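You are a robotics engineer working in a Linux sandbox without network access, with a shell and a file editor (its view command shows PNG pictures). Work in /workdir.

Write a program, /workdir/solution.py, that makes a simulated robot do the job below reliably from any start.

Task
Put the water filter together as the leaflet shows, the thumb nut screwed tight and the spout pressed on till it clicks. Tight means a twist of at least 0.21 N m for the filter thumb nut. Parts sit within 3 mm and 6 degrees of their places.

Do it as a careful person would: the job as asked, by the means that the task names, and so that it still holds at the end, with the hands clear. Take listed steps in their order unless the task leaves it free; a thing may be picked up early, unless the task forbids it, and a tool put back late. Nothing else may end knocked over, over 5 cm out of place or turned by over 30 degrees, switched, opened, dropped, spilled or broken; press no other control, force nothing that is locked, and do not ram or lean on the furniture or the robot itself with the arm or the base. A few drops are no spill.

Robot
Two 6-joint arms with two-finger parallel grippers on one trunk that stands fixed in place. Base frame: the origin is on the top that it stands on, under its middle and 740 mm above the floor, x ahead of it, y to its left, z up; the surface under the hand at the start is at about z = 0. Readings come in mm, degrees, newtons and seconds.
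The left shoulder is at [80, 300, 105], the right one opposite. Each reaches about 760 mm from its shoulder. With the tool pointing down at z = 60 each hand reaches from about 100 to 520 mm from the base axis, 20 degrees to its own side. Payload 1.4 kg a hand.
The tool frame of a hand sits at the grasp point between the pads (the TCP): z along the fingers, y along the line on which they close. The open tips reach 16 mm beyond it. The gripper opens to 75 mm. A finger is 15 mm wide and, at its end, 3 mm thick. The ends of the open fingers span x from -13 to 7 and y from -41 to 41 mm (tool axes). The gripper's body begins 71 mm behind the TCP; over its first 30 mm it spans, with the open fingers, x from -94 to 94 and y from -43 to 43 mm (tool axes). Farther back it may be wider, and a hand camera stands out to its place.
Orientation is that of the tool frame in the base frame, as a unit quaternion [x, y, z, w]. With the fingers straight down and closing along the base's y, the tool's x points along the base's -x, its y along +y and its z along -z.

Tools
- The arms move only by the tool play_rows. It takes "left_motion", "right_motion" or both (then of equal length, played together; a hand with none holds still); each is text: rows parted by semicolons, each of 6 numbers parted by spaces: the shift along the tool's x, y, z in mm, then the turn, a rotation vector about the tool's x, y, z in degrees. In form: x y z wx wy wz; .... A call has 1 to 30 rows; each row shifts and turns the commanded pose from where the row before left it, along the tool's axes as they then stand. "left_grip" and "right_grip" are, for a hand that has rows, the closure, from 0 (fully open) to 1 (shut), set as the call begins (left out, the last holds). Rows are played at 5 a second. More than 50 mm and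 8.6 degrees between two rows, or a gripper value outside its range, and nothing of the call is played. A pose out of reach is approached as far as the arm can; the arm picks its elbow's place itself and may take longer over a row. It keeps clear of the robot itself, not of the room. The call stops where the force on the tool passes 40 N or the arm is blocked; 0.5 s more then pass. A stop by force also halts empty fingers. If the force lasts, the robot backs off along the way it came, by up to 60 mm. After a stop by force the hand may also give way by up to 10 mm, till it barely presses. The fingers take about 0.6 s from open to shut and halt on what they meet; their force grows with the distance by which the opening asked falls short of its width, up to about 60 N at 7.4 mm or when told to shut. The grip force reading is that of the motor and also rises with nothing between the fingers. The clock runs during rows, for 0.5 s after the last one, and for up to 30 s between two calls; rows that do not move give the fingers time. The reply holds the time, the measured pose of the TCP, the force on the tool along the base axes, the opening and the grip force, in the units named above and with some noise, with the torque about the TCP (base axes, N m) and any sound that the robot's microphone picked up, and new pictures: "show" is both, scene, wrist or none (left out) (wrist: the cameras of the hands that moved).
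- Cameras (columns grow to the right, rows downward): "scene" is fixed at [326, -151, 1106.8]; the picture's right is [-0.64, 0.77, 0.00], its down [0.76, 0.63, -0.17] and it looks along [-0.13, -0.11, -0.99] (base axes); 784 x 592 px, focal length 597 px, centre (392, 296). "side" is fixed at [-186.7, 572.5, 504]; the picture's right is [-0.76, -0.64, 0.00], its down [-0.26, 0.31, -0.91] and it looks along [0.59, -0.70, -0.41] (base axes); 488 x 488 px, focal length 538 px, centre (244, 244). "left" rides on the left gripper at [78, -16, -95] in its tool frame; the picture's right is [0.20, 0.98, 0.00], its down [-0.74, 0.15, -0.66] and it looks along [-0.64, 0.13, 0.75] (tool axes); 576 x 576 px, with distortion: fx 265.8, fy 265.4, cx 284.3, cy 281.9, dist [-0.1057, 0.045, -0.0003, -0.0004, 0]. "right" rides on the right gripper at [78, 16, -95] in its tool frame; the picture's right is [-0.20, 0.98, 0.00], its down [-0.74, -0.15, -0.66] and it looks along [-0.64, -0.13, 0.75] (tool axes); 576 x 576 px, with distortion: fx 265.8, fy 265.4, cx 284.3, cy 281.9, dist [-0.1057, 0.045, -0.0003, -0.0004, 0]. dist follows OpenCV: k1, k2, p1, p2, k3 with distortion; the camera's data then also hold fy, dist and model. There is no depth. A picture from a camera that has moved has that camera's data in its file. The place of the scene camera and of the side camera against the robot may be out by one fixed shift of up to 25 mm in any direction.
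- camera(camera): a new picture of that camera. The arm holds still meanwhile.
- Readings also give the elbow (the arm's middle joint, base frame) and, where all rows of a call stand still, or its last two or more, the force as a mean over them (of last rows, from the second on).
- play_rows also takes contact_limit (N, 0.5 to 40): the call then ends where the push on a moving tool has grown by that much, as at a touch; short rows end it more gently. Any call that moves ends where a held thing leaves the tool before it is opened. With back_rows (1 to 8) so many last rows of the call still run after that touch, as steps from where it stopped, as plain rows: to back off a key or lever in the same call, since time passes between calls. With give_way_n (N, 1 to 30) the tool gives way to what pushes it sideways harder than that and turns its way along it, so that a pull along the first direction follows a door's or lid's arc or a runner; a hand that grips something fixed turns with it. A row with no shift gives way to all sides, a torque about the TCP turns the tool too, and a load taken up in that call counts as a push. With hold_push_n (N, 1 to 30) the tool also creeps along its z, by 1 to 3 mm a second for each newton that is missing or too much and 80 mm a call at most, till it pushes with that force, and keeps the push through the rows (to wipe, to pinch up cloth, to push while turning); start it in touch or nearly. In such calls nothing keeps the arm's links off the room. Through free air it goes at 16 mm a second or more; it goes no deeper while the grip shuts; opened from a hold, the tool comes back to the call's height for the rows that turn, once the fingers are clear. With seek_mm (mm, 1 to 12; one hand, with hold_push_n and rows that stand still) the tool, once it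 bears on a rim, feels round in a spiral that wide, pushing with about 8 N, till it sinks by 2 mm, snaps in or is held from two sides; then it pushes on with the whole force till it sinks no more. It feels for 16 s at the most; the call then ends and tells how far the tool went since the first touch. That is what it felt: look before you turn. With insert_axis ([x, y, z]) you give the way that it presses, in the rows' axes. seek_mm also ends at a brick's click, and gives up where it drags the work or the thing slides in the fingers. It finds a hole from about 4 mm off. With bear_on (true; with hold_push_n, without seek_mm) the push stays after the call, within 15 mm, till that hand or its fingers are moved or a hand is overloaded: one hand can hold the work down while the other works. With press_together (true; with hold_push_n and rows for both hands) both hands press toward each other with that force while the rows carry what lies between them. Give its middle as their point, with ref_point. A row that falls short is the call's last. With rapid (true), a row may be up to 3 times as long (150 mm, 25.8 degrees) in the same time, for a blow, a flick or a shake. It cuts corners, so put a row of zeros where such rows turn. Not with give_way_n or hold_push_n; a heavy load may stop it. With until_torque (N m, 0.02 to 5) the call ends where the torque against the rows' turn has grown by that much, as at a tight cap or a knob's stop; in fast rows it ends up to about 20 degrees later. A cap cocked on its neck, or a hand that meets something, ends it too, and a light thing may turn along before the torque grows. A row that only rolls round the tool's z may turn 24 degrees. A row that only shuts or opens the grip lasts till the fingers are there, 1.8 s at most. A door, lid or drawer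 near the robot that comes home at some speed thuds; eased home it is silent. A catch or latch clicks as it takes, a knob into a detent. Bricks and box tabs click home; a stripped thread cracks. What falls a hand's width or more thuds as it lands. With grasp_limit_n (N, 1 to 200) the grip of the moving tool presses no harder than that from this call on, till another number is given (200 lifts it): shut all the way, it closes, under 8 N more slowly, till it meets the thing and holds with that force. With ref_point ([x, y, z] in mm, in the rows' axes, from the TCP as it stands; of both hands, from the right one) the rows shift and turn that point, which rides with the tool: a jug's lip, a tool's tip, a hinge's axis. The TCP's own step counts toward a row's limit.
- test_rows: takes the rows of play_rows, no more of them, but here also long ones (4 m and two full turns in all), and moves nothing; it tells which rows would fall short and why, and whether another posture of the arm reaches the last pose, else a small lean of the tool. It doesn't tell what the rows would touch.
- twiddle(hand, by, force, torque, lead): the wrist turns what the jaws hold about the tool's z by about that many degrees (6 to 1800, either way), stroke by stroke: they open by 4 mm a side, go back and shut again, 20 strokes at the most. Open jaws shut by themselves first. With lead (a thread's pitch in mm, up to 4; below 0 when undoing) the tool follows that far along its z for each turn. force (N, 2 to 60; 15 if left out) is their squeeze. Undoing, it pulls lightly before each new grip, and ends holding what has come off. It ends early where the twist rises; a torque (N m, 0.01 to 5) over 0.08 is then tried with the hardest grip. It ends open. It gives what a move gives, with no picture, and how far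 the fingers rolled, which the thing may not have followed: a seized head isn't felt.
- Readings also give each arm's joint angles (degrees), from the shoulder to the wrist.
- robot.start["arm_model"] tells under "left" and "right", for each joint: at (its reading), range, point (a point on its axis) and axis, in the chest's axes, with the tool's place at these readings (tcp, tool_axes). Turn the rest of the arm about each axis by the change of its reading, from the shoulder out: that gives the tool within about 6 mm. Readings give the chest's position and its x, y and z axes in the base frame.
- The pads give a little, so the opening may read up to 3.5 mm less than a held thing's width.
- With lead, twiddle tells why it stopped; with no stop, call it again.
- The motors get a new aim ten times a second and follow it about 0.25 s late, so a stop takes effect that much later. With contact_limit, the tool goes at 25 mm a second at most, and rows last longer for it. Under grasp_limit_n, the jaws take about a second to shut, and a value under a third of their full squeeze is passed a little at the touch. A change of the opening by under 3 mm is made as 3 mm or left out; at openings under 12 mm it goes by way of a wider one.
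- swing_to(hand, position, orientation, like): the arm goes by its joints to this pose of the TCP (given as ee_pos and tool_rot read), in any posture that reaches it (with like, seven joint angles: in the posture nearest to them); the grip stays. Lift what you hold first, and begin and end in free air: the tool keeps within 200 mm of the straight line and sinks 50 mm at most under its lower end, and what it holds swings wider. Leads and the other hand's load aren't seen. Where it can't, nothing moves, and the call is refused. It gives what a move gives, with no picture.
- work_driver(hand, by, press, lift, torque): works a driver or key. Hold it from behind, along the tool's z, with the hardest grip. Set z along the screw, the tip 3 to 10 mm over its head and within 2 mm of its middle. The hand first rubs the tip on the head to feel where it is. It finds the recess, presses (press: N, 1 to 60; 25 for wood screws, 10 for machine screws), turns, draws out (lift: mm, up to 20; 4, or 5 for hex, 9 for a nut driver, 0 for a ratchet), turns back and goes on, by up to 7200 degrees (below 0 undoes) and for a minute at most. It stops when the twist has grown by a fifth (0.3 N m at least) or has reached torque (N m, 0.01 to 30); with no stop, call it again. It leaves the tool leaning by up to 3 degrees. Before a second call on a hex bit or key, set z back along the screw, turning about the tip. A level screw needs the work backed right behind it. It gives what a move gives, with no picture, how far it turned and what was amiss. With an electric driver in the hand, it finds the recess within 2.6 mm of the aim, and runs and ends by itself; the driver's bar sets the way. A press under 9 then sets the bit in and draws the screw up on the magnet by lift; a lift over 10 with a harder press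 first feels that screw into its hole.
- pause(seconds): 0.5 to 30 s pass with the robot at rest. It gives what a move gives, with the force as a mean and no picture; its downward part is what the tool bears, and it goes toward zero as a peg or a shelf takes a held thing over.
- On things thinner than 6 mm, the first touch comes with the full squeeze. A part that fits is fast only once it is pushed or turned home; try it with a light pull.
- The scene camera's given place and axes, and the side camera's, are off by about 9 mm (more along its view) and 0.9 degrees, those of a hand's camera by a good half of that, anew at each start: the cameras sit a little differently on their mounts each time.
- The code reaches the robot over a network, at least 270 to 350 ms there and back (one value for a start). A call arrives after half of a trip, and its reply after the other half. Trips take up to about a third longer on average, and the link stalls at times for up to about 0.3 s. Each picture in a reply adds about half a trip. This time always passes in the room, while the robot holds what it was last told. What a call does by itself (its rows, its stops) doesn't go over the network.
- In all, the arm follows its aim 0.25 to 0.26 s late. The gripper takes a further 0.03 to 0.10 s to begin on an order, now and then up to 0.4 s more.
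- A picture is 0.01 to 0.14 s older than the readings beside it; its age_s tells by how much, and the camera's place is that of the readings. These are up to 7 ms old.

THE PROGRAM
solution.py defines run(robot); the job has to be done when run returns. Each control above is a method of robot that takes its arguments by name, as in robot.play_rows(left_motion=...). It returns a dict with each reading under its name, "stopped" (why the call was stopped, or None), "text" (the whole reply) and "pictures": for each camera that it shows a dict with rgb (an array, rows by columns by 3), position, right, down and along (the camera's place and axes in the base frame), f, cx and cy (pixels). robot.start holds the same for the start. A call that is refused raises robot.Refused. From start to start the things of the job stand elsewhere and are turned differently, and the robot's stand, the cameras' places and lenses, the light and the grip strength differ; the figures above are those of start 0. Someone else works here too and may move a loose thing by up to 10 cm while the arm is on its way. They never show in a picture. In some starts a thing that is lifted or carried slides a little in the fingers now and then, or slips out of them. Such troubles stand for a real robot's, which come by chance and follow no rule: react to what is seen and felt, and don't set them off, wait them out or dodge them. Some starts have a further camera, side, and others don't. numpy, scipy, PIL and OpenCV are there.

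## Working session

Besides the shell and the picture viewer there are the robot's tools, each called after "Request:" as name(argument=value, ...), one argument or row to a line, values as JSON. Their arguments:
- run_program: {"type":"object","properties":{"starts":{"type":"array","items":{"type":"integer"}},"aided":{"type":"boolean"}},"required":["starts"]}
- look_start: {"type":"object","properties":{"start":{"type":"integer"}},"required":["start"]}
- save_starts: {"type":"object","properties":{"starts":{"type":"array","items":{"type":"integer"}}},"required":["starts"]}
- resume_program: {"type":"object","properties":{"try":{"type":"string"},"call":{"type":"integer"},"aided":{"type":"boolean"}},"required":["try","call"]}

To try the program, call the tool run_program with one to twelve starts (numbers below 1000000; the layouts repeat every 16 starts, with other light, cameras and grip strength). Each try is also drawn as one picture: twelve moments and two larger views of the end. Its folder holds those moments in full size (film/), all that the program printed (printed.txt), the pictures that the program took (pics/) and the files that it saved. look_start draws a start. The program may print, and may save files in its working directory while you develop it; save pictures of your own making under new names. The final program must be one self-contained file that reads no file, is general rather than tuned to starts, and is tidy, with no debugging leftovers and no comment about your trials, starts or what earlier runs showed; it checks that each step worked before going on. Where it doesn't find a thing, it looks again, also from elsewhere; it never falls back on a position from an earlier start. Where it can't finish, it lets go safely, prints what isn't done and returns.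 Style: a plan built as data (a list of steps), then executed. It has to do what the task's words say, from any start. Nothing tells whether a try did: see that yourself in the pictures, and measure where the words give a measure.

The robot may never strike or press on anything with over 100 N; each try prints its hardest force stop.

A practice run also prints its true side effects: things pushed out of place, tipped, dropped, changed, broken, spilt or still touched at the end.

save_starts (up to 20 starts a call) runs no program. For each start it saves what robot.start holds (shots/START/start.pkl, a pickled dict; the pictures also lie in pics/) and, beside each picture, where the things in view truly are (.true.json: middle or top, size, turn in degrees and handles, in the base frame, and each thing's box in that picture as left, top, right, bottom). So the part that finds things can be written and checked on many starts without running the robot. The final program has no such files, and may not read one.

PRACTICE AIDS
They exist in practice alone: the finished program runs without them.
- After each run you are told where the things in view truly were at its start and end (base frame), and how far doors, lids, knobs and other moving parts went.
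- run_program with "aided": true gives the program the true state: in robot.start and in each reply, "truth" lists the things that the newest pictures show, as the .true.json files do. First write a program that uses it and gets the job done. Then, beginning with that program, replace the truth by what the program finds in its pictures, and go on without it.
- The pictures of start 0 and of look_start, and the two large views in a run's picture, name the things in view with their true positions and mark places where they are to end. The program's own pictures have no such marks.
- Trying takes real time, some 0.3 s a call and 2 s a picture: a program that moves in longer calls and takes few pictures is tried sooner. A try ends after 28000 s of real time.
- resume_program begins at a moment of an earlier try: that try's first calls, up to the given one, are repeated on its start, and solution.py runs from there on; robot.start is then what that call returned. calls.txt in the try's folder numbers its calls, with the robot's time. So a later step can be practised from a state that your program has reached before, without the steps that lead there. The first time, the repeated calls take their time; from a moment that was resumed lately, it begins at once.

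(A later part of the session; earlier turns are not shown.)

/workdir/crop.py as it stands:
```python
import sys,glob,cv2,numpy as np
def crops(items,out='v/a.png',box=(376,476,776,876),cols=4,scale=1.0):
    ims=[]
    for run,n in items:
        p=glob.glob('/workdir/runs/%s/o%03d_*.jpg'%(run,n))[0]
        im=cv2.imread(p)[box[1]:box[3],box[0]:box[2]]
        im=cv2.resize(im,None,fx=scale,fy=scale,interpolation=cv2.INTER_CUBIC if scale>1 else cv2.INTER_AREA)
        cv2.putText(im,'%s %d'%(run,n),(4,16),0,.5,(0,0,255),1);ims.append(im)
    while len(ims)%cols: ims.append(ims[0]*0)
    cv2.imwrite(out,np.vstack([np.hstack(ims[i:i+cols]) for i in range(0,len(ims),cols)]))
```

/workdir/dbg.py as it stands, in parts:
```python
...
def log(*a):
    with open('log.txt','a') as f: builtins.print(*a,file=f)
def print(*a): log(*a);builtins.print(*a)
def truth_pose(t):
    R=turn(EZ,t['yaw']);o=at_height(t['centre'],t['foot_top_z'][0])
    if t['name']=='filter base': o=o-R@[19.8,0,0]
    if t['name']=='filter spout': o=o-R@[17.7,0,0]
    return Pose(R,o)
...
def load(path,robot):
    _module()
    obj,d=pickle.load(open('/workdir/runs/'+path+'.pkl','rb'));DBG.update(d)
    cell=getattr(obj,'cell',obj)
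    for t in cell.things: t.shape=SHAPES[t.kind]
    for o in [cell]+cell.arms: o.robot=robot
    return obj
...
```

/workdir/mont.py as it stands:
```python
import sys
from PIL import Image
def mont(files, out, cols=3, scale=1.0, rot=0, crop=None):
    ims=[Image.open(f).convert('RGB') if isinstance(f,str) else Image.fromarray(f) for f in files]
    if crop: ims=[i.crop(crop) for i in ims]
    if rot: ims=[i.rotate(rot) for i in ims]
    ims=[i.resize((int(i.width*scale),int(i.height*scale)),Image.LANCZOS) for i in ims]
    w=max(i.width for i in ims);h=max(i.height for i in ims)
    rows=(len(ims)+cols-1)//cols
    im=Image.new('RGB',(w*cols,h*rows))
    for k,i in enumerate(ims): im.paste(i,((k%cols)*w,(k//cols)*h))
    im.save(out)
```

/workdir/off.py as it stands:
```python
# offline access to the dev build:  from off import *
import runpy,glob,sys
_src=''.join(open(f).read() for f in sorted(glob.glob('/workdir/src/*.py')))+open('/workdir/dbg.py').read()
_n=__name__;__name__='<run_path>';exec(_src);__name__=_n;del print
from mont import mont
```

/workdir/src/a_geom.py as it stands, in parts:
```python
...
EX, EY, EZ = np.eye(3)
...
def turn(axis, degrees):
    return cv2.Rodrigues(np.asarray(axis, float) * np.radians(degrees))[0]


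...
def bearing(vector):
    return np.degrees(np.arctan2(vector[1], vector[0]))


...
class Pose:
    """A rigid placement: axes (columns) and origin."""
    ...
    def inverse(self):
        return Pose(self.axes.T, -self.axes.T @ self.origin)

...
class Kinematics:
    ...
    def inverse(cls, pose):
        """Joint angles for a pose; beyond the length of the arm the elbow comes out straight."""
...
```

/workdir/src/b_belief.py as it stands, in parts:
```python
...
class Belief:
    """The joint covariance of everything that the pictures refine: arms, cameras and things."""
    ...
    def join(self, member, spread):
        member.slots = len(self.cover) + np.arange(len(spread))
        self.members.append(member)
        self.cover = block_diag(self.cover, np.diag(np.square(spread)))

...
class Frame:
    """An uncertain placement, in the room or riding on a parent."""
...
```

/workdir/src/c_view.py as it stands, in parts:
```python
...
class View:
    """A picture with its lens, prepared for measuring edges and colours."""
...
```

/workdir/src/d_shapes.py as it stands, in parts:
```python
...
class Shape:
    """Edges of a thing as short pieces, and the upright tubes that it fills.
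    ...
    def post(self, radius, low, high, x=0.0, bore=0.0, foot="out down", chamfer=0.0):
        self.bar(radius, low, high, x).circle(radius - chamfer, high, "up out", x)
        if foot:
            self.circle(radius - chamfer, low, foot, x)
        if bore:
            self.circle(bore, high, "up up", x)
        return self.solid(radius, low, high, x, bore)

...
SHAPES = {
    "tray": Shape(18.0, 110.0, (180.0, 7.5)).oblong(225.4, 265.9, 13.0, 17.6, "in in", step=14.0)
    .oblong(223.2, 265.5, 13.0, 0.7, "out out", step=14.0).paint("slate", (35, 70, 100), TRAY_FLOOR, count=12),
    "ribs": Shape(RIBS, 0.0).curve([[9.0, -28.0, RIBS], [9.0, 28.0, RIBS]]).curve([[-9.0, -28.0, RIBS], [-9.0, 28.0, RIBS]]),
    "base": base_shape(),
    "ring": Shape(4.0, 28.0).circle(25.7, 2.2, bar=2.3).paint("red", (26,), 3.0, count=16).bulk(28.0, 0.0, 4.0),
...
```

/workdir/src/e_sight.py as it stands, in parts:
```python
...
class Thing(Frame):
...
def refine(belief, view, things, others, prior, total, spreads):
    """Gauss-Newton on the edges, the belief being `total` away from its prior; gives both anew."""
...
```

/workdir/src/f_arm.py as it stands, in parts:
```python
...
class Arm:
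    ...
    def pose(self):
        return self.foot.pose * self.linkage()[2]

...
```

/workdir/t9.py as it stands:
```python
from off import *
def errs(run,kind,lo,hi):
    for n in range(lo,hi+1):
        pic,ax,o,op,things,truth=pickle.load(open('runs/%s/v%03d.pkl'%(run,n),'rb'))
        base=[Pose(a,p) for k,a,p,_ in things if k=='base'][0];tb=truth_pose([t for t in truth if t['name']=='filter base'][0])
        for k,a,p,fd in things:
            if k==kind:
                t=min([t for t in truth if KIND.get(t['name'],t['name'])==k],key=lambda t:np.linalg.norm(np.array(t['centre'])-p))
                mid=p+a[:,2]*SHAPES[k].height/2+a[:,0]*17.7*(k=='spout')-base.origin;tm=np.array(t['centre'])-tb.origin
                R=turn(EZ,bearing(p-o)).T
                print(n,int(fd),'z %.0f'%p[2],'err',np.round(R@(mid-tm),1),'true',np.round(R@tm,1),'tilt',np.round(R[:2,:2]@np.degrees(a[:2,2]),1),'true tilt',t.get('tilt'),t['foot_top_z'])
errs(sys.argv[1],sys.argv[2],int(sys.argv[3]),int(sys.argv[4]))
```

```bash
cd /workdir && OMP_NUM_THREADS=1 python3 t9.py 028_start4 nut 73 82; OMP_NUM_THREADS=1 python3 t9.py 028_start5 nut 81 88; python3 -c "
from crop import *
crops([('028_start4',n) for n in (73,74,75,76,77,83)]+[('028_start5',n) for n in (82,83,84,85,87,88)],box=(426,476,746,796),cols=4,scale=1.1)"
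```

```text
73 1 z 6 err [ 1.1 -1.5  0.7] true [186.5 205.5  16. ] tilt [ 0.1 -0. ] true tilt 0 [6.0, 26.0]
74 1 z 6 err [ 1.2 -1.4  0.6] true [185.2 206.7  16. ] tilt [ 0. -0.] true tilt 0 [6.0, 26.0]
75 1 z 52 err [ 2.  -2.6  0.9] true [182.6 211.4  62. ] tilt [-1.2 -0.3] true tilt 0 [52.0, 72.0]
76 1 z 183 err [ 2.4 -0.9 -0.2] true [ -4.1   1.9 194. ] tilt [-0.2  0.1] true tilt 1 [184.0, 205.0]
77 1 z 170 err [ 2.9 -0.8 -1.1] true [ -3.2   0.9 182. ] tilt [0.1 0.6] true tilt 2 [171.0, 192.0]
78 1 z 168 err [ 2.3 -0.8 -1.1] true [ -3.2   0.9 180. ] tilt [-1.3  0.3] true tilt 1 [169.0, 190.0]
79 1 z 168 err [ 3.  -0.8 -1. ] true [ -3.2   0.9 180. ] tilt [-0.3  0.4] true tilt 2 [169.0, 190.0]
80 1 z 168 err [ 3.2 -1.1 -0.9] true [ -3.2   0.9 180. ] tilt [-0.8  0.4] true tilt 1 [170.0, 191.0]
81 1 z 168 err [ 3.1 -0.9 -1.3] true [ -3.2   0.9 180. ] tilt [-1.2  0.2] true tilt 1 [170.0, 190.0]
82 1 z 168 err [ 3.1 -1.1 -1. ] true [ -4.2   1.  180. ] tilt [-1.4  0.1] true tilt 1 [170.0, 190.0]
81 1 z 7 err [ 1.7 -0.7  0.6] true [239.8 237.5  16. ] tilt [0. 0.] true tilt 0 [6.0, 26.0]
82 1 z 7 err [ 1.8 -0.6  0.3] true [240.4 237.   16. ] tilt [0.1 0. ] true tilt 0 [6.0, 26.0]
83 1 z 53 err [ 2.2 -0.9  0.1] true [239.2 233.5  63. ] tilt [-1.1  0.1] true tilt 0 [53.0, 73.0]
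84 1 z 184 err [ 2.3 -0.5 -1.5] true [ -4.4  -0.9 195. ] tilt [ 0.  -0.3] true tilt 1 [184.0, 205.0]
85 1 z 173 err [ 2.5 -1.2 -1.6] true [ -2.4   0.2 184. ] tilt [ 0.1 -0.3] true tilt 1 [173.0, 194.0]
86 1 z 170 err [ 1.9 -1.1 -1.6] true [ -1.4   0.2 181. ] tilt [-0.6 -0.4] true tilt 1 [171.0, 191.0]
87 1 z 167 err [ 2.2 -0.4 -1.1] true [ -3.4  -0.9 178. ] tilt [-0.8 -0.6] true tilt 0 [168.0, 189.0]
88 1 z 158 err [ 2.8 -1.1 -1.1] true [ -0.4   0.2 169. ] tilt [1.8 0.1] true tilt 0 [159.0, 179.0]
```

View /workdir/v/a.png

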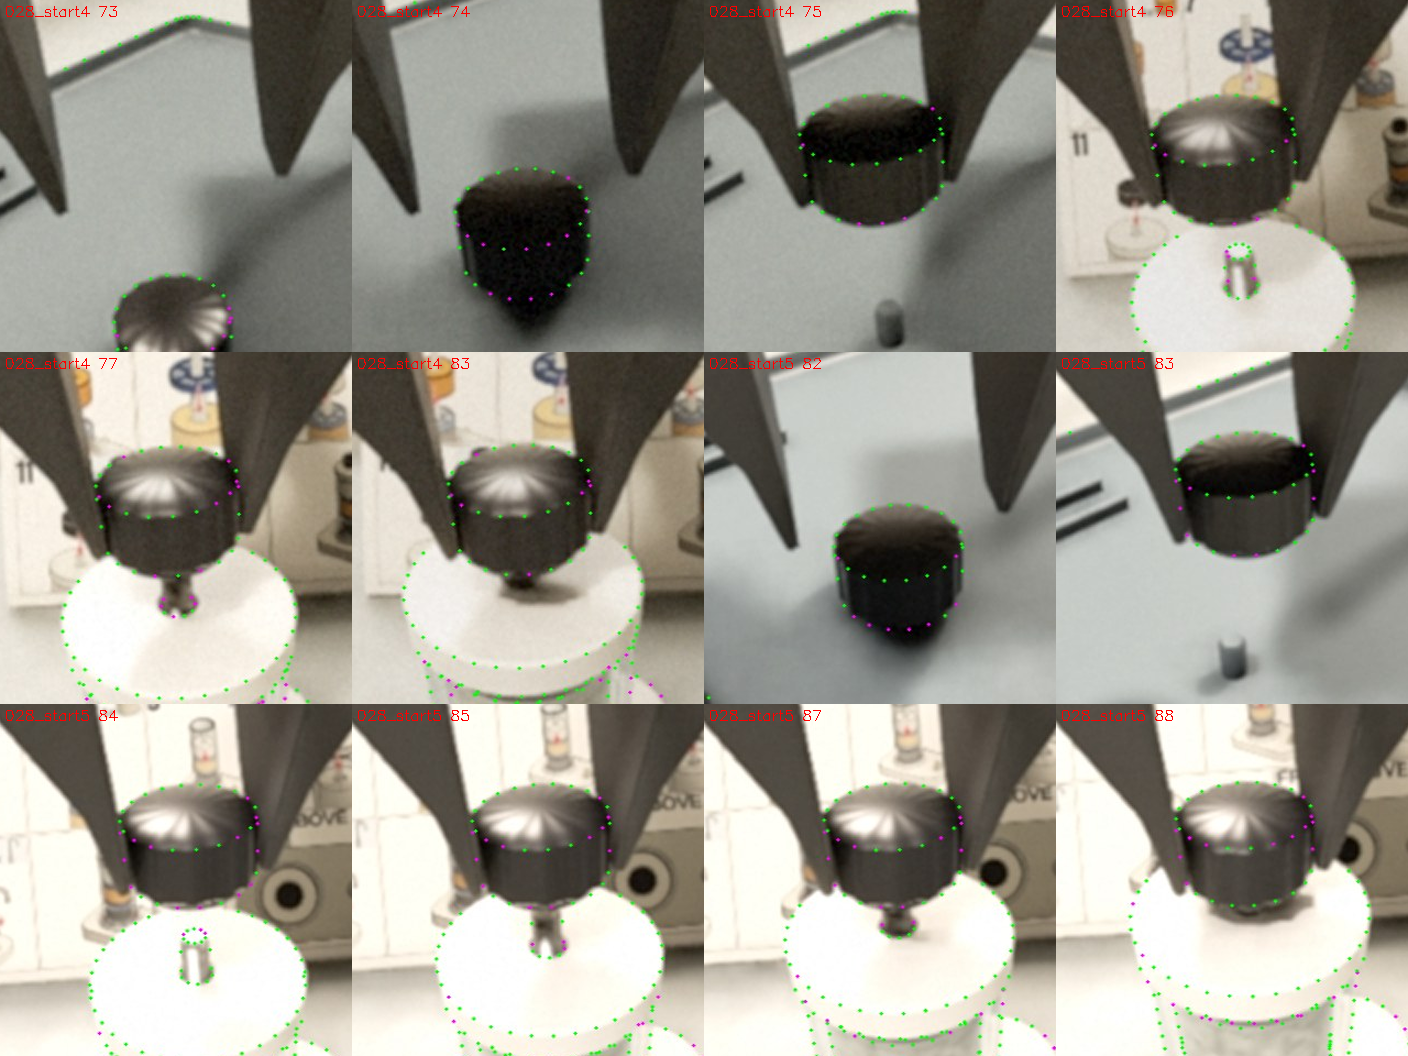

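```bash
cd /workdir && cat off.py; for s in 0 6; do echo "##### $s"; awk '/== step 11/{p=1} p' runs/028_start$s/log.txt | grep -v "look\|  ! " | cut -c1-130 | head -64; done
```

```text
# offline access to the dev build:  from off import *
import runpy,glob,sys
_src=''.join(open(f).read() for f in sorted(glob.glob('/workdir/src/*.py')))+open('/workdir/dbg.py').read()
_n=__name__;__name__='<run_path>';exec(_src);__name__=_n;del print
from mont import mont
##### 0
== step 11 run the thumb nut down call 243 t 628 cpu 49
   sweep right 17.0 64.0 -64.0
   at [ 1.1  0.5  1.  -0.1  0.5  2.1]
   nut True [  0.1   0.2 159.4] miss 1.4 base [ 345.6 -225.8] -57.6
   wind -64 T 0.11 F [-2.6 -2.7  0.3] gap 30.5 off [  1.7  -0.4 171. ]
   nut True [  0.1   0.2 159. ] miss 0.9 base [ 345.6 -226. ] -57.7
   wind -64 T 0.09 F [-2.2 -4.  -0.6] gap 31.4 off [  2.5  -0.3 170.1]
   nut True [  0.1   0.2 158.4] miss 1.1 base [ 345.7 -225.9] -57.6
   wind -64 T 0.08 F [-2.9 -2.9 -0.2] gap 30.2 off [  2.1  -0.5 170.4]
   nut True [  0.1   0.3 158.1] miss 1.4 base [ 345.6 -226.1] -57.7
   wind -64 T 0.11 F [-2.5 -2.3  0. ] gap 31.4 off [  1.5  -0.2 169.4]
   nut True [  0.1   0.3 157.7] miss 0.6 base [ 345.7 -226.2] -57.7
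   wind -64 T 0.07 F [-3.  -3.7  0.4] gap 30.2 off [  2.3  -0.4 169. ]
   nut True [  0.1   0.3 157.1] miss 0.3 base [ 345.5 -226.2] -57.7
   wind -64 T 0.09 F [-2.1 -2.6  0.5] gap 31.4 off [  2.2  -0.2 168.6]
   nut True [  0.1   0.4 156.7] miss 0.4 base [ 345.5 -226.3] -57.7
   wind -64 T 0.11 F [-3.2 -2.9  0.5] gap 30.2 off [  3.   -0.2 167.9]
   nut True [  0.1   0.4 156.3] miss 0.6 base [ 345.5 -226.5] -57.7
   wind -64 T 0.13 F [-2.3 -2.2 -0.8] gap 31.4 off [  2.2  -0.1 167.9]
   nut True [  0.1   0.4 155.8] miss 1.1 base [ 345.6 -226.4] -57.7
   wind -64 T 0.12 F [-3.8 -4.1 -1.1] gap 30.2 off [  1.6  -0.5 168.2]
   nut True [  0.1   0.5 155.2] miss 1.5 base [ 345.6 -226.6] -57.7
   wind -64 T 0.11 F [-2.5 -1.9  0. ] gap 31.4 off [  2.1  -0.3 168. ]
   nut True [  0.1   0.5 154.9] miss 1.5 base [ 345.5 -226.6] -57.6
   wind -64 T 0.09 F [-2.5 -3.  -0.1] gap 30.8 off [  2.   -0.4 166.3]
   nut True [  0.1   0.6 154.4] miss 1.5 base [ 345.4 -226.6] -57.9
   wind -64 T 0.11 F [-2.6 -2.5 -0.3] gap 31.1 off [  1.9  -0.2 165.2]
   nut True [  0.1   0.6 154. ] miss 1.6 base [ 345.5 -226.7] -57.7
   wind -64 T 0.09 F [-3.7 -2.8 -0.9] gap 31.4 off [  2.   -0.5 166.6]
   nut True [  0.1   0.6 153.5] miss 0.8 base [ 345.7 -226.7] -57.6
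   wind -64 T 0.12 F [-3.6 -3.1 -0.7] gap 30.5 off [  1.8  -0.4 165.4]
   nut True [  0.1   0.6 153. ] miss 1.3 base [ 345.5 -226.4] -57.7
   wind -64 T 0.12 F [-3.  -3.  -0.2] gap 31.4 off [  2.1  -0.3 166. ]
   nut True [  0.1   0.6 152.6] miss 0.9 base [ 345.5 -226.6] -57.6
   wind -64 T 0.11 F [-2.1 -3.3  0. ] gap 30.2 off [  2.6  -0.4 165.3]
   nut True [  0.1   0.7 152. ] miss 1.5 base [ 345.4 -226.8] -57.5
   wind -64 T 0.17 F [-2.8 -3.5 -0.2] gap 31.4 off [  2.   -0.4 164.8]
   nut True [  0.1   0.7 151.5] miss 1.2 base [ 345.4 -226.7] -57.7
   wind -64 T -0.21 F [-0.3 -0.7  2.3] gap 30.8 off [  1.2   3.2 164.3]
   nut True [  0.1   0.6 151.5] miss 3.0 base [ 345.1 -226.6] -57.6
   wind -64 T -0.35 F [-2.   0.   0.9] gap 31.4 off [  1.4   0.8 161.2]
   nut True [  0.    0.6 151.5] miss 2.6 base [ 345.1 -226.6] -57.6
   wind -64 T -0.37 F [-2.1  1.2  0.2] gap 30.8 off [  0.3   2.3 162.4]
   nut True [ -0.    0.6 151.5] miss 2.6 base [ 345.2 -226.4] -57.6
   wind -64 T -0.14 F [-3.7  0.7  0.3] gap 31.4 off [ -0.3   1.8 161.5]
   nut True [  0.    0.6 151.4] miss 2.0 base [ 345.1 -226.4] -57.7
   wind -64 T -0.11 F [-3.7 -0.2 -0.3] gap 31.4 off [  0.5   1.  163.3]
   nut True [ -0.    0.6 151.4] miss 2.0 base [ 345.  -226.5] -57.4
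   wind -64 T -0.06 F [-3.5  1.6  0.5] gap 30.8 off [  0.1   1.3 163.6]
   nut True [ -0.    0.6 151.4] miss 1.4 base [ 345.3 -226.7] -57.7
   wind -64 T -0.12 F [-3.3 -0.9  0.7] gap 30.8 off [  1.8  -1.  163.3]
   nut True [ -0.1   0.6 151.4] miss 2.4 base [ 345.  -226.5] -57.8
   wind -64 T -0.14 F [-4.2  0.3 -0.9] gap 31.6 off [  2.4  -0.9 163.3]
   nut True [ -0.1   0.6 151.4] miss 1.0 base [ 345.1 -226.9] -58.0
   wind -64 T -0.20 F [-4.4  0.7 -0.2] gap 31.4 off [  1.6   0.  162.9]
   nut True [ -0.1   0.6 151.4] miss 2.1 base [ 345.  -226.5] -57.9
   wind -64 T -0.19 F [-3.9 -0.4  0.5] gap 31.9 off [ -1.3   3.9 163.6]
   nut True [ -0.1   0.5 151.4] miss 2.3 base [ 345.  -226.4] -57.9
   wind -64 T -0.22 F [-2.7  0.9  0.5] gap 31.9 off [  0.6   1.7 163.3]
   nut True [ -0.2   0.5 151.4] miss 2.3 base [ 344.9 -226.4] -57.9
   wind -64 T -0.24 F [-1.6  1.9  1.5] gap 31.1 off [  1.5   3.3 162.2]
   nut True [ -0.2   0.5 151.4] miss 2.3 base [ 344.8 -226.5] -58.2
   wind -64 T -0.13 F [-3.5  0.  -1. ] gap 31.4 off [  0.2   1.8 162. ]
   nut True [ -0.2   0.5 151.3] miss 2.4 base [ 344.7 -226.5] -58.3
##### 6
== step 11 run the thumb nut down call 225 t 595 cpu 38
   sweep right 12.0 72.0 -72.0
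   at [-1.   0.7  0.   0.3 -0.7 -8.5]
   nut True [ -0.1  -0.1 159.6] miss 1.1 base [ 345.4 -219.2] -118.7
   wind -72 T 0.07 F [-3.9 -0.8 -0.1] gap 31.6 off [  0.4   0.5 170.4]
   nut True [ -0.2  -0.1 159.2] miss 0.8 base [ 345.5 -218.9] -118.7
   wind -72 T 0.07 F [-5.2 -2.  -0.1] gap 31.6 off [  0.2   0.1 170.5]
   nut True [ -0.2  -0.1 158.6] miss 1.3 base [ 345.4 -218.9] -118.7
   wind -72 T 0.07 F [-4.1 -1.   0. ] gap 31.6 off [  0.1   0.  170.5]
   nut True [ -0.2  -0.1 158.3] miss 0.6 base [ 345.3 -218.8] -118.7
   wind -72 T 0.08 F [-4.6  0.5 -0.1] gap 31.6 off [  0.6   1.  169.7]
   nut True [ -0.2  -0.2 157.8] miss 0.6 base [ 345.3 -218.7] -118.7
   wind -72 T 0.07 F [-4.3 -1.5  0.3] gap 31.3 off [  0.6   1.1 169.6]
   nut True [ -0.3  -0.2 157.3] miss 1.2 base [ 345.4 -218.7] -118.7
   wind -72 T 0.01 F [-4.  -1.5 -0.5] gap 31.6 off [  0.3   0.5 169.7]
   nut True [ -0.3  -0.2 156.7] miss 0.9 base [ 345.7 -218.7] -118.6
   wind -72 T 0.08 F [-4.  -1.3 -0.3] gap 31.6 off [  0.8   0.9 168.5]
   nut True [ -0.3  -0.2 156.3] miss 1.5 base [ 345.3 -218.7] -118.6
   wind -72 T 0.09 F [-4.2 -1.5 -1.4] gap 31.6 off [  0.1   0.5 166.9]
   nut True [ -0.4  -0.2 155.8] miss 2.0 base [ 345.3 -218.9] -118.7
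   wind -72 T 0.08 F [-3.2 -1.5  0.5] gap 31.6 off [  0.4   0.5 167.2]
   nut True [ -0.4  -0.3 155.2] miss 2.3 base [ 345.3 -218.9] -118.6
   wind -72 T 0.08 F [-4.  -1.6 -0.3] gap 31.3 off [  0.2   0.5 167.6]
   nut True [ -0.4  -0.2 154.8] miss 1.7 base [ 345.3 -218.7] -118.7
   wind -72 T 0.07 F [-4.1 -2.4  0.9] gap 31.3 off [  0.4   0.5 165.9]
   nut True [ -0.4  -0.3 154.1] miss 3.2 base [ 345.4 -218.9] -118.6
   wind -72 T 0.09 F [-4.1 -1.4 -1.2] gap 31.3 off [ -0.   -0.8 162. ]
   nut True [ -0.4  -0.2 153.6] miss 2.8 base [ 345.6 -218.9] -118.6
   wind -72 T 0.09 F [-2.7 -0.5  0.5] gap 31.3 off [  0.2  -0.4 166.5]
   nut True [ -0.4  -0.2 153.2] miss 1.8 base [ 345.5 -218.7] -118.6
   wind -72 T 0.07 F [-2.9 -0.8  0.2] gap 31.6 off [ -0.1  -0.  165.4]
   nut True [ -0.4  -0.3 152.8] miss 2.2 base [ 345.6 -218.8] -118.7
   wind -72 T 0.12 F [-4.4 -1.5  0.4] gap 31.6 off [  0.   -0.3 165.7]
   nut True [ -0.4  -0.3 152.4] miss 2.2 base [ 345.6 -218.7] -118.6
   wind -72 T 0.09 F [-5.2 -0.6 -0.2] gap 31.3 off [ -0.3  -1.5 163.5]
   nut True [ -0.4  -0.3 151.9] miss 2.8 base [ 345.1 -218.6] -119.1
   wind -72 T 0.08 F [-5.7 -1.8 -0.4] gap 30.4 off [  9.9   0.9 162.9]
   nut False [ -0.4  -0.3 151.9] miss 6.4 base [ 345.1 -218.6] -119.1
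run the thumb nut down: the nut is not between the fingers
   sweep right 12.0 80.0 -80.0
run the thumb nut down: the nut is not where it was
   sweep right 12.0 80.0 -80.0
run the thumb nut down: the nut is not where it was
   sweep right 12.0 80.0 -80.0
run the thumb nut down: the nut is not where it was
   sweep right 12.0 80.0 -80.0
run the thumb nut down: the nut is not where it was
   sweep right 12.0 80.0 -80.0
run the thumb nut down: the nut is not where it was
STOPPED 11 Trouble('it went wrong 6 times')
saved fail at call 329
```

```bash
cd /workdir && for s in 2 3 8; do echo "##### $s"; awk '/== step 12/{p=1} /== step 13/{p=0} p' runs/028_start$s/log.txt | grep -v "look\|  ! " | cut -c1-130 | head -24; awk '/== step 11/{p=1} /== step 12/{p=0} p' runs/028_start$s/log.txt | grep -v "look\|  ! " | cut -c1-130 | tail -7;  done; echo "#### 1";  awk '/== step 11/{p=1} p' runs/028_start1/log.txt | grep -v "look\|  ! " | cut -c1-130 | sed -n '32,46p'
```

```text
##### 2
== step 12 screw the thumb nut tight call 344 t 891 cpu 63
   nut True [  0.6   0.3 152.3] miss 3.3 base [ 277.  -239.3] -25.0
   wind 55 T 0.35 F [ 2.9  0.5 10.6] gap 31.0 off [  0.2   0.8 163.9]
   wind 43 T 0.34 F [2.4 1.3 9.8] gap 31.2 off [  0.5   0.9 163.6]
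   wind 31 T 0.31 F [2.9 1.1 9.6] gap 31.2 off [  0.8   0.9 163.3]
   wind 19 T 0.22 F [2.6 0.7 8.9] gap 30.0 off [  1.1   1.1 162.7]
   wind 7 T 0.40 F [-0.1  0.2  8.9] gap 30.0 off [  1.5   0.9 162.4]
   wind -5 T 0.49 F [0.9 0.4 9.6] gap 30.0 off [  1.2   0.4 162.3]
   wind -4 T 0.13 F [-3.3 -0.4 -4.6] gap 30.0 off [  1.8   0.5 162.9]
saved p12 at call 357
   nut True [  0.5   0.4 153.6] miss 2.9 base [ 277.2 -239.1] -24.9
   wind -64 T 0.10 F [-3.3 -0.9  1.5] gap 31.0 off [  1.   -1.4 165.8]
   nut True [  0.6   0.4 153.2] miss 2.6 base [ 277.2 -239.1] -24.9
   wind -64 T 0.13 F [-2.3 -0.8 -0.3] gap 31.0 off [  0.9  -1.3 165.2]
   nut True [  0.6   0.3 152.6] miss 3.2 base [ 277.3 -239.1] -24.9
   wind -64 T 0.28 F [-2.7  0.7  0.4] gap 30.4 off [ -2.2  -0.1 164.7]
saved p11 at call 344
##### 3
== step 12 screw the thumb nut tight call 403 t 1096 cpu 80
   nut True [ -1.   -0.6 151.8] miss 1.4 base [350.9  72.3] 177.1
   wind 43 T 0.49 F [ 1.8 -2.7  9. ] gap 30.0 off [  1.   -0.2 162.4]
   wind 44 T 0.23 F [ 2.6 -3.   1.7] gap 30.0 off [  1.   -0.4 162.8]
saved p12 at call 411
   nut True [ -1.   -0.4 152. ] miss 2.2 base [351.   72.7] 177.5
   wind -60 T -0.21 F [ 3.2 -2.1  3.8] gap 30.4 off [  0.5   3.5 162.9]
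   nut True [ -1.   -0.5 151.9] miss 1.7 base [351.   72.5] 177.3
   wind -60 T -0.09 F [ 0.1  0.3 -0.3] gap 31.0 off [ -3.2   2.4 162.1]
   nut True [ -1.   -0.5 152. ] miss 1.8 base [351.2  72.1] 176.9
   wind -60 T 0.28 F [-5.   0.2  1.1] gap 30.8 off [  0.7   4.8 162.2]
saved p11 at call 403
##### 8
== step 12 screw the thumb nut tight call 320 t 849 cpu 56
   nut True [ -0.5   0.6 151.6] miss 2.7 base [ 353.  -219.7] -90.7
   wind 55 T 0.42 F [ 3.2 -1.  10.7] gap 30.8 off [ -0.2   0.5 161.4]
   wind 43 T 0.49 F [ 3.5 -0.1 10.8] gap 30.8 off [ -0.2   0.5 161.3]
   wind 44 T 0.20 F [-6.1 -0.8 -0.3] gap 30.9 off [  0.2   1.1 161.8]
saved p12 at call 329
   nut True [ -0.5   0.5 153. ] miss 1.7 base [ 352.9 -219.6] -90.8
   wind -68 T 0.11 F [-4.1 -0.7 -0.2] gap 30.5 off [  1.    1.1 163.2]
   nut True [ -0.5   0.6 152.5] miss 2.1 base [ 353.  -219.5] -90.8
   wind -68 T 0.08 F [-2.8  0.2  2.8] gap 31.4 off [  0.6   0.7 165.8]
   nut True [ -0.5   0.6 152. ] miss 2.1 base [ 353.1 -219.6] -90.6
   wind -68 T 0.30 F [-4.6 -0.6  0.5] gap 30.7 off [ -1.6  -1.1 160.9]
saved p11 at call 320
#### 1
   nut True [  0.6   0.1 152.7] miss 2.7 base [ 336.5 -226. ] 95.6
   wind -68 T 0.10 F [-1.9 -2.7  0.9] gap 31.2 off [ -1.5  -0.3 164.6]
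   nut True [  0.6   0.1 152.2] miss 1.7 base [ 336.3 -226.1] 95.6
   wind -68 T -0.26 F [-0.5  1.4 -0.2] gap 31.7 off [ -1.1  -1.  164.2]
   nut True [  0.6   0.1 151.9] miss 2.1 base [ 336.2 -225.9] 95.5
   wind -68 T -0.43 F [-0.6  0.6  1.8] gap 30.2 off [  1.   -1.  163.9]
   nut True [  0.7   0.2 151.9] miss 1.6 base [ 336.2 -226.1] 95.5
   wind -68 T -0.14 F [-3.3 -1.6  0.1] gap 30.6 off [ -0.3   0.3 163.3]
   nut True [  0.6   0.2 151.9] miss 3.1 base [ 336.1 -226.6] 95.4
   wind -68 T -0.21 F [-2.1  0.4  0.2] gap 30.4 off [  2.2  -0.5 163. ]
   nut True [  0.6   0.2 151.9] miss 2.4 base [ 336.3 -226. ] 95.5
   wind -68 T -0.27 F [-1.4  0.2  0.2] gap 31.4 off [  3.2  -1.6 163. ]
   nut True [  0.6   0.3 151.9] miss 2.5 base [ 336.1 -225.8] 95.4
   wind -68 T -0.28 F [-1.3  0.5  0.3] gap 31.4 off [  0.6  -1.9 162.9]
   nut True [  0.6   0.3 151.9] miss 3.3 base [ 336.2 -226.2] 95.4
```

```bash
cd /workdir && awk '/== step 13/{p=1} p' runs/028_start2/log.txt | grep -v "look" | cut -c1-150 | head -48
```

```text
== step 13 set the spout on its nipple call 357 t 918 cpu 64
   choose spout right [-19.4 -15.1 -24.  -15.1 -41.9 -15.1 -47.  -15.1 -27.9   6.2 -32.9   5.4 -38.1   4.6 -43.7   3.8]
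   at [ 0.9  2.2  1.6 -1.  -0.2 -8.2]
   gap 6.8
   in hand [ 2.6 -0.   0.5 -2.8  1.1 -8.2] [-1.4 -3.2]
   slid? True 0.70 -> 0.63 [-0.3 -0.4  0.4  3.3 -1.1  0.5]
   to 47.0 c379 [ 64.  -33.5  48.2] sd [0.3 0.5 0.6] tilt [1.2 0. ] F [-2.5  0.9 -0.5]
   slid? True 0.69 -> 0.71 [-0.3 -0.3  0.2  2.9 -1.1  1.4]
   to 30.0 c381 [ 59.9 -32.8  38.1] sd [0.5 0.5 0.6] tilt [ 1.6 -0.2] F [ 2.4 -0.2 10.8]
   to 43.90884660985942 c382 [ 64.5 -33.8  45.4] sd [0.5 0.5 0.6] tilt [-0.7 -0. ] F [ 3.7  0.  -0.3]
   slid? True 0.66 -> 0.72 [-0.5 -0.   0.8  0.2 -1.4  0.4]
   to 30.0 c384 [ 62.9 -33.4  29. ] sd [0.6 0.5 0.6] tilt [-0.1 -0.2] F [ 2.9 -0.5  1.7]
   slid? True 0.69 -> 0.62 [-2.6 -0.5 10.2  0.9 -9.8  0.9]
   seat True 0.72 [ 0.4 -0.1 26.7]
saved p13 at call 388
== step 14 press the spout on call 388 t 1011 cpu 69
   spout yaw -67.7 right 1.0 5.0 0.0 11.999999999999988
   at [ 0.2 -0.5  0.2  0.2 -1.3 -4.6]
   gap 7.0
   slid? False 0.00 -> 0.00 [-38.1   0.    9.1   0.  -30.   -0. ]
   turned [ 0.6 -0.5 26.3] 0.1 [-0.2  0. ] [3.7 0.6 1.9]
   turned [ 0.6 -0.5 26.3] 0.1 [-0.2  0. ] [3.7 0.6 1.9]
   press 8.0 [1.2 0.  6. ] [-0.1  0.1 -0.1] [ 0.4 -1.1 25.6] 
   press 13.0 [1.3 0.7 9.6] [-0.1  0.1  0. ] [ 0.2 -1.3 25.2] 
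   press 18.0 [-0.1  0.9 15.3] [-0.1  0.  -0. ] [-0.3 -1.4 24.5] 
  ! 403 play_rows ['snap']
   press 23.0 [ 1.5  0.  19.7] [-0.1  0.1 -0. ] [-0.6 -1.5 23.3] snap
   spout True [ 0.1  0.2 26.3] -4.77710391004622
press the spout on: the spout does not point outward
   spout yaw -4.8 right 1.0 5.0 0.0 11.999999999999988
   at [ 0.3 -0.7 -0.9 -0.3  0.7 -4.4]
   gap 7.2
   slid? False 0.00 -> 0.00 [ 6. -0.  9. -0. -0. -0.]
   slid? False 0.00 -> 0.00 [ 6.  -0.  10.5  0.   0.  -0. ]
   turned [ 0.1 -0.1 26.5] -1.5 [0.1 0. ] [3.3 1.2 1.4]
   slid? False 0.00 -> 0.00 [ 6.   0.  10.5  0.  -0.   0. ]
   turned [ 0.2  0.2 26.4] -1.3 [-0.  -0.1] [2.4 0.9 1.9]
   spout True [ 0.1  0.1 26. ] -5.41139905504799
press the spout on: the spout does not point outward
   spout yaw -5.4 right 1.0 5.0 0.0 11.999999999999988
   at [-0.4 -0.5  0.9 -0.2  0.9  1.4]
   gap 7.2
   slid? False 0.00 -> 0.00 [15.9  0.  -4.7 -0.  10.   0. ]
   slid? False 0.00 -> 0.00 [23.5 -0.  -5.  -0.  15.   0. ]
   turned [-1.6  3.9 26. ] -2.7 [-0.1 -0.8] [-5.8  0.7 -0.4]
   slid? False 0.00 -> 0.00 [25.   0.  -6.5 -0.  15.   0. ]
   turned [-1.5  4.  26.1] -2.4 [-0.1 -0.7] [3.2 1.5 1.1]
   spout True [ 0.1  0.3 26.5] -4.269831179709405
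```

```bash
cd /workdir && cat t13.py | head -30; awk '/== step 11/{p=1} p' runs/028_start6/log.txt | grep -A12 "nut False" | cut -c1-170
```

```text
from off import *
rng=np.random.default_rng(0);ims=[]
def fit(run,n,prior,sd,pivot,show=False):
    pic,ax,o,op,things,truth=pickle.load(open('runs/%s/v%03d.pkl'%(run,n),'rb'))
    b=Belief();cam=Frame(b,Pose(ax,o),np.zeros(6));v=View(pic,cam);v.open=op.astype(np.float32)
    p=[Pose(a,p) for k,a,p,_ in things if k=='spout'][0] if prior is None else prior
    h=Thing(b,'spout',p,np.zeros(6));h.loosen(sd,p([0,0,pivot]));h.doubted=True;h.parent=Frame(b,Pose(),np.zeros(6))
    absorb(b,v,[h],[h])
    if show:
        im=cv2.resize(pic['rgb'],None,fx=4,fy=4,interpolation=cv2.INTER_CUBIC);l=Outline(v,h,[h]);o_,w=v.nearest_edges(l.pixels,l.along,l.normals,1,h.shape.gains)
        for q,g in zip(l.pixels,(w>.3)&(np.abs(o_)<1)): cv2.circle(im,(int((q[0]+.375)*32),int((q[1]+.375)*32)),14,(0,255,0) if g else (255,0,255),-1,cv2.LINE_AA,3)
        c=v.project(v.eye.inverse()(h.pose([10,0,55.])))*4
        ims.append(cv2.getRectSubPix(im,(300,680),(float(c[0]),float(c[1])))[::-1,::-1,::-1])
    return h,Pose(ax,o)
def say(tag,h): print(tag,int(h.found),'%.2f'%h.match,'foot',h.pose.origin,'grip',h.pose([0,0,94.]),'lean',np.degrees(h.pose.axes[2,:2]*-1),'yaw %.1f'%bearing(h.pose.axes[:,0]))
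if __name__=='__main__':
    R='026_start7'
    for n in (98,99):
        h,eye=fit(R,n,None,[1,1,.3,2,2,3],0,True);say(n,h)
    stand=h.pose;
    def eye_of(n): _,ax,o,*_=pickle.load(open('runs/%s/v%03d.pkl'%(R,n),'rb'));return Pose(ax,o)
    guess=Pose(stand.axes,stand.origin+[0,0,43.])
    h,e100=fit(R,100,guess,[1.5,1.5,1.5,2,2,2],94,True);say(100,h);rel=e100.inverse()*h.pose
    h,e101=fit(R,101,eye_of(101)*rel,[.7,.7,.7,1.5,1.5,1],94,True);say(101,h);print((e101.inverse()*h.pose).minus(rel))
    for n,good in ((100,e100*rel),(101,h.pose)):
        for s in (1.5,3,5):
            E=[]
            for k in range(12):
                d=Pose(turn(good.axes[:,1],rng.normal()*s),good([0,0,94.])+rng.normal(size=3)*.8);p=Pose(d.axes@good.axes,d.origin-d.axes@good.axes@[0,0,94.])
                g,_=fit(R,n,p,[.8,.8,.8,s,s,1],94);E.append('%.1f%s'%(np.linalg.norm(g.pose.origin-good.origin),'' if g.found else '?'))
   nut False [ -0.4  -0.3 151.9] miss 6.4 base [ 345.1 -218.6] -119.1
run the thumb nut down: the nut is not between the fingers
   sweep right 12.0 80.0 -80.0
   look 99 c317 r jump [-0.2 -0.6 -0.3 -0.1  0.1 -0. ] BA3 LI2 RI5 DI4 DI5 RE4 DI3 NU2 CA3 SL4 sp8
run the thumb nut down: the nut is not where it was
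   sweep right 12.0 80.0 -80.0
   look 100 c320 r jump [ 0.6  0.1  0.2 -0.  -0.2  0.1] BA3 LI2 ri5 DI2 DI2 RE4 DI3 NU2 CA3 SL3 sp9
run the thumb nut down: the nut is not where it was
   sweep right 12.0 80.0 -80.0
   look 101 c323 r jump [ 0.1 -0.   0.  -0.  -0.   0. ] BA3 LI2 ri6 DI2 DI3 RE5 DI4 NU1 CA4 SL4 sp8
run the thumb nut down: the nut is not where it was
   sweep right 12.0 80.0 -80.0
   look 102 c326 r jump [ 0.1 -0.2 -0.  -0.  -0.  -0. ] BA2 LI2 ri5 DI3 DI2 RE4 DI3 NU2 CA4 SL4 sp8
```

```bash
cd /workdir && cat > t15.py <<'EOF'
from off import *
import re
def views(run):
    step=0;out=[]
    for l in open('runs/%s/log.txt'%run):
        if l.startswith('== step'): step=int(l.split()[2])
        m=re.match(r'\s+look (\d+) ',l)
        if m and step in (10,11): out.append((step,int(m.group(1))))
    return out
def case(run,n):
    pic,ax,o,op,things,truth=pickle.load(open('runs/%s/v%03d.pkl'%(run,n),'rb'))
    base=[(Pose(a,p),f) for k,a,p,f in things if k=='base'][0];nut=[(Pose(a,p),f) for k,a,p,f in things if k=='nut'][0]
    tb=truth_pose([t for t in truth if t['name']=='filter base'][0]);tn=[t for t in truth if t['name']=='filter thumb nut'][0]
    return pic,Pose(ax,o),op,base,nut,tb,tn
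if __name__=='__main__':
    D=[]
    for s in (0,1,2,3,4,5,6,8):
        run='028_start%d'%s;cnt={'hand':0,'rod':0}
        for step,n in views(run):
            pic,eye,op,base,nut,tb,tn=case(run,n)
            rel=tb.inverse()(np.array(tn['centre'],float))
            if not base[1] or np.linalg.norm(rel[:2])>8 or tn.get('tilt',0)>3: continue
            kind='hand' if step==10 and rel[2]>172 else 'rod' if step==11 else None
            if not kind or cnt[kind]>=8: continue
            cnt[kind]+=1
            # rod axis truth: lid's middle averaged with the base's
            p=base[0](rel-[0,0,10]) if kind=='hand' else base[0]([0,0,nut[0].origin[2]-base[0].origin[2]])
            D.append((s,n,kind,pic,eye,op,Pose(nut[0].axes if kind=='hand' else base[0].axes,p),nut[0]))
    pickle.dump([(s,n,k,pic,(e.axes,e.origin),op,(t.axes,t.origin),(g.axes,g.origin)) for s,n,k,pic,e,op,t,g in D],open('nut_cases.pkl','wb'))
    for s in (0,1,2,3,4,5,6,8):
        E=[turn(EZ,bearing(t.origin-e.origin)).T@(g.origin-t.origin) for s_,n,k,pic,e,op,t,g in D if s_==s and k=='hand']
        print(s,len(E),np.mean(E,0))
EOF
OMP_NUM_THREADS=1 python3 t15.py
cat > t16.py <<'EOF'
from off import *
D=pickle.load(open('nut_cases.pkl','rb'))
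V=[]
for s,n,k,pic,e,op,t,g in D:
    b=Belief();cam=Frame(b,Pose(*e),np.zeros(6));v=View(pic,cam);v.open=op.astype(np.float32);V.append((s,k,b,v,Pose(*t),Pose(*g)))
def evaluate(shape,tag=''):
    R={}
    for s,k,_,v,t,g in V:
        b=Belief();v.camera=Frame(b,v.eye,np.zeros(6));h=Thing(b,'nut',t,[3,3,3,1,1,0] if k=='hand' else [3,3,3,.3,.3,0],None,shape);v.in_front=h if k=='hand' else None
        refine(b,v,[h],[h],b.cover.copy(),np.zeros(12),(1.6,1.1,.8,.8))
        R.setdefault((k,s),[]).append(np.r_[turn(EZ,bearing(t.origin-v.eye.origin)).T@(h.pose.origin-t.origin),10*h.match])
    for k in ('hand','rod'):
        M=np.array([np.mean(e,0) for (kk,s),e in R.items() if kk==k]);A=np.vstack([e for (kk,s),e in R.items() if kk==k])
        print(tag,k,'mean',M.mean(0),'sd runs',M.std(0),'sd all',A.std(0)[:3],'radial',M[:,0])
if __name__=='__main__':
    evaluate(SHAPES['nut'],'now')
    for r,lo,hi,c in ((15.5,3.0,17.9,.35),(15.5,3.5,17.9,.35),(15.6,3.5,17.9,.3),(15.4,3.3,18,.2)):
        evaluate(Shape(20.,16.).post(r,lo,hi,chamfer=c),str((r,lo,hi,c)))
EOF
OMP_NUM_THREADS=1 python3 t16.py
```

```text
0 5 [ 2.5 -0.4 -1. ]
1 3 [ 0.9  0.4 -0.3]
2 8 [ 2.2 -0.  -0.7]
3 8 [ 1.9  0.2 -0.9]
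4 8 [ 3.2 -0.9 -1. ]
5 4 [ 2.6  0.2 -1.5]
6 3 [ 1.3 -0.6 -0.7]
8 5 [ 2.8 -0.5 -0.7]
now hand mean [ 1.9 -0.2 -0.7  7.8] sd runs [0.8 0.4 0.4 0.8] sd all [0.9 0.5 0.6] radial [ 2.8 -0.1  2.   2.   2.5  1.8  1.5  2.3]
now rod mean [ 0.9 -0.2 -0.5  8.4] sd runs [0.4 0.3 0.2 0.4] sd all [0.5 0.3 0.3] radial [0.8 0.6 0.4 1.5 0.7 1.4]
(15.5, 3.0, 17.9, 0.35) hand mean [ 0.5 -0.2  0.3  8. ] sd runs [0.6 0.4 0.4 0.6] sd all [0.7 0.5 0.5] radial [ 1.  -0.7  0.2  0.1  0.5  1.1  0.2  1.2]
(15.5, 3.0, 17.9, 0.35) rod mean [-1.3 -0.2  1.3  8. ] sd runs [0.6 0.3 0.5 0.5] sd all [0.7 0.3 0.5] radial [-1.3 -1.7 -2.1 -0.3 -1.6 -1. ]
(15.5, 3.5, 17.9, 0.35) hand mean [-0.3 -0.2  0.7  7.9] sd runs [0.6 0.4 0.4 0.7] sd all [0.6 0.5 0.5] radial [ 0.2 -1.5 -0.7 -0.6  0.   0.5 -0.7  0.2]
(15.5, 3.5, 17.9, 0.35) rod mean [-1.5 -0.2  1.4  8.6] sd runs [0.5 0.3 0.4 0.4] sd all [0.5 0.3 0.4] radial [-1.7 -1.9 -2.1 -0.8 -1.5 -1. ]
(15.6, 3.5, 17.9, 0.3) hand mean [ 0.2 -0.2  0.3  7.8] sd runs [0.7 0.4 0.5 0.8] sd all [0.8 0.5 0.6] radial [ 0.8 -1.3 -0.2  0.1  0.5  1.2 -0.1  0.8]
(15.6, 3.5, 17.9, 0.3) rod mean [-0.8 -0.2  0.8  8.7] sd runs [0.5 0.3 0.3 0.5] sd all [0.5 0.3 0.4] radial [-1.  -1.1 -1.4 -0.1 -0.7 -0.2]
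(15.4, 3.3, 18, 0.2) hand mean [ 0.4 -0.2  0.2  8. ] sd runs [0.7 0.4 0.4 0.7] sd all [0.8 0.5 0.5] radial [ 1.  -1.  -0.  -0.   0.6  1.3 -0.   1.1]
(15.4, 3.3, 18, 0.2) rod mean [-1.2 -0.2  1.1  8.1] sd runs [0.5 0.3 0.4 0.5] sd all [0.7 0.3 0.5] radial [-1.2 -1.5 -2.  -0.3 -1.3 -0.8]
```

```bash
cd /workdir && cat > t17.py <<'EOF'
from t16 import *
for r,lo,hi,c in ((15.75,3.6,17.9,.35),(15.75,3.8,17.9,.45),(15.8,3.8,17.8,.45),(15.7,3.5,17.7,.3),(15.85,3.7,17.9,.55),(15.75,3.6,17.6,.25)):
    evaluate(Shape(20.,16.).post(r,lo,hi,chamfer=c),str((r,lo,hi,c)))
EOF
OMP_NUM_THREADS=1 python3 t17.py | cut -c1-130
cat > t18.py <<'EOF'
import re,sys,glob,numpy as np
np.set_printoptions(suppress=True,precision=1,linewidth=200)
# first entry of each part: estimated offset at the end of the entering move, and tries
for run in sorted(glob.glob('runs/%s_start*'%sys.argv[1])):
    step=0;out={}
    for l in open(run+'/log.txt'):
        if l.startswith('== step'): step=int(l.split()[2])
        m=re.match(r'\s+to (155\.0|157\.3|30\.0) c\d+ \[(.*?)\]',l)
        if m: out.setdefault(step,[]).append(np.array(m.group(2).split(),float))
    print(run[5:],' '.join('%d:%d(%.1f,%.1f)'%(k,len(v),v[0][0],v[0][1]) for k,v in out.items() if k<13))
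EOF
python3 t18.py 028
```

```text
(15.75, 3.6, 17.9, 0.35) hand mean [ 0.6 -0.2  0.1  7.6] sd runs [0.6 0.4 0.4 0.8] sd all [0.7 0.5 0.5] radial [ 1.1 -0.6  0.5  0.
(15.75, 3.6, 17.9, 0.35) rod mean [-0.3 -0.2  0.3  8.9] sd runs [0.4 0.3 0.2 0.4] sd all [0.5 0.3 0.3] radial [-0.6 -0.7 -0.6  0.3
(15.75, 3.8, 17.9, 0.45) hand mean [-0.2 -0.2  0.5  7.7] sd runs [0.5 0.4 0.4 0.6] sd all [0.7 0.5 0.6] radial [ 0.2 -1.3 -0.4 -0.
(15.75, 3.8, 17.9, 0.45) rod mean [-0.8 -0.2  0.8  8.9] sd runs [0.4 0.3 0.3 0.4] sd all [0.5 0.3 0.3] radial [-1.2 -1.2 -1.2 -0.3
(15.8, 3.8, 17.8, 0.45) hand mean [-0.1 -0.2  0.6  7.6] sd runs [0.6 0.4 0.4 0.7] sd all [0.7 0.5 0.5] radial [ 0.3 -1.4 -0.3 -0.2
(15.8, 3.8, 17.8, 0.45) rod mean [-0.7 -0.2  0.7  8.9] sd runs [0.4 0.3 0.2 0.3] sd all [0.5 0.3 0.3] radial [-1.1 -1.1 -1.  -0.2 
(15.7, 3.5, 17.7, 0.3) hand mean [ 0.4 -0.2  0.3  7.6] sd runs [0.6 0.4 0.4 0.7] sd all [0.7 0.5 0.5] radial [ 1.  -0.7  0.3  0.5 
(15.7, 3.5, 17.7, 0.3) rod mean [-0.4 -0.2  0.6  8.9] sd runs [0.4 0.3 0.2 0.3] sd all [0.5 0.3 0.3] radial [-0.8 -0.9 -0.7  0.1 -
(15.85, 3.7, 17.9, 0.55) hand mean [-0.  -0.2  0.4  7.7] sd runs [0.5 0.4 0.4 0.7] sd all [0.7 0.5 0.5] radial [ 0.3 -1.  -0.1 -0.
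(15.85, 3.7, 17.9, 0.55) rod mean [-0.6 -0.2  0.6  8.9] sd runs [0.4 0.3 0.3 0.4] sd all [0.5 0.3 0.3] radial [-1.  -1.  -1.  -0. 
(15.75, 3.6, 17.6, 0.25) hand mean [ 0.6 -0.2  0.3  7.6] sd runs [0.6 0.4 0.4 0.7] sd all [0.8 0.5 0.6] radial [ 1.1 -0.5  0.4  0.
(15.75, 3.6, 17.6, 0.25) rod mean [-0.1 -0.2  0.5  8.9] sd runs [0.4 0.3 0.2 0.3] sd all [0.5 0.3 0.3] radial [-0.5 -0.6 -0.4  0.4
028_start0 1:1(0.1,-0.3) 2:1(-0.0,0.2) 3:1(-0.9,0.0) 4:1(-0.1,0.1) 5:1(-0.3,-0.0) 6:1(0.0,-0.1) 7:1(-0.0,-0.4) 8:1(-1.0,0.1) 9:1(0.5,-0.2) 10:4(-1.5,-0.0)
028_start1 1:1(0.7,-0.1) 2:1(1.1,-0.4) 3:1(-0.6,-0.4) 4:1(0.6,-0.4) 5:1(0.2,-0.1) 6:1(1.2,-0.2) 7:1(-0.1,-0.6) 8:1(-1.0,-0.1) 9:1(-0.1,-0.3) 10:2(-0.9,-0.2)
028_start2 1:1(-1.1,-0.2) 2:1(0.4,0.1) 3:1(-0.5,0.0) 4:1(-0.1,0.5) 5:1(-0.6,0.1) 6:1(0.0,-0.3) 7:1(0.4,-0.1) 8:1(-1.7,0.2) 9:1(0.3,0.2) 10:8(-1.6,0.0)
028_start3 1:1(-0.9,-0.4) 2:1(-0.6,-0.3) 3:1(-0.9,-0.4) 4:1(0.6,-0.1) 5:1(-0.4,-0.1) 6:1(-3.1,-0.2) 7:1(-0.7,0.0) 8:1(-0.1,-0.2) 9:1(0.2,0.1) 10:12(-1.6,-0.4)
028_start4 1:1(0.6,0.3) 2:1(-0.4,-0.3) 3:1(-0.9,-0.0) 4:1(1.2,-0.4) 5:1(0.6,-0.3) 6:1(1.1,-0.2) 7:1(1.1,-0.6) 8:1(-0.6,-0.3) 9:1(1.5,-0.8) 10:36(-1.8,0.4)
028_start5 1:1(0.5,-0.1) 2:1(0.6,0.0) 3:1(-0.6,-0.1) 4:1(-0.3,-0.4) 5:1(0.2,-0.7) 6:1(-0.4,-0.0) 7:1(-0.5,-0.4) 8:1(-0.6,-0.6) 9:1(0.2,-0.8) 10:3(-1.0,-0.8)
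028_start6 1:1(-0.4,0.1) 2:1(-0.2,0.0) 3:1(-0.1,-0.2) 4:1(-0.2,-0.1) 5:1(0.2,-0.3) 6:1(0.0,-0.3) 7:1(-0.2,-0.5) 8:1(-0.8,-0.1) 9:2(-2.3,-0.3) 10:2(-1.4,-0.0)
028_start8 1:1(-0.6,-0.2) 2:1(0.5,-0.2) 3:1(0.0,-0.4) 4:1(0.1,-0.2) 5:1(-0.1,0.0) 6:1(-1.0,0.1) 7:1(-0.7,-0.0) 8:1(-0.5,0.2) 9:1(0.5,-0.2) 10:4(-1.8,-0.3)
```

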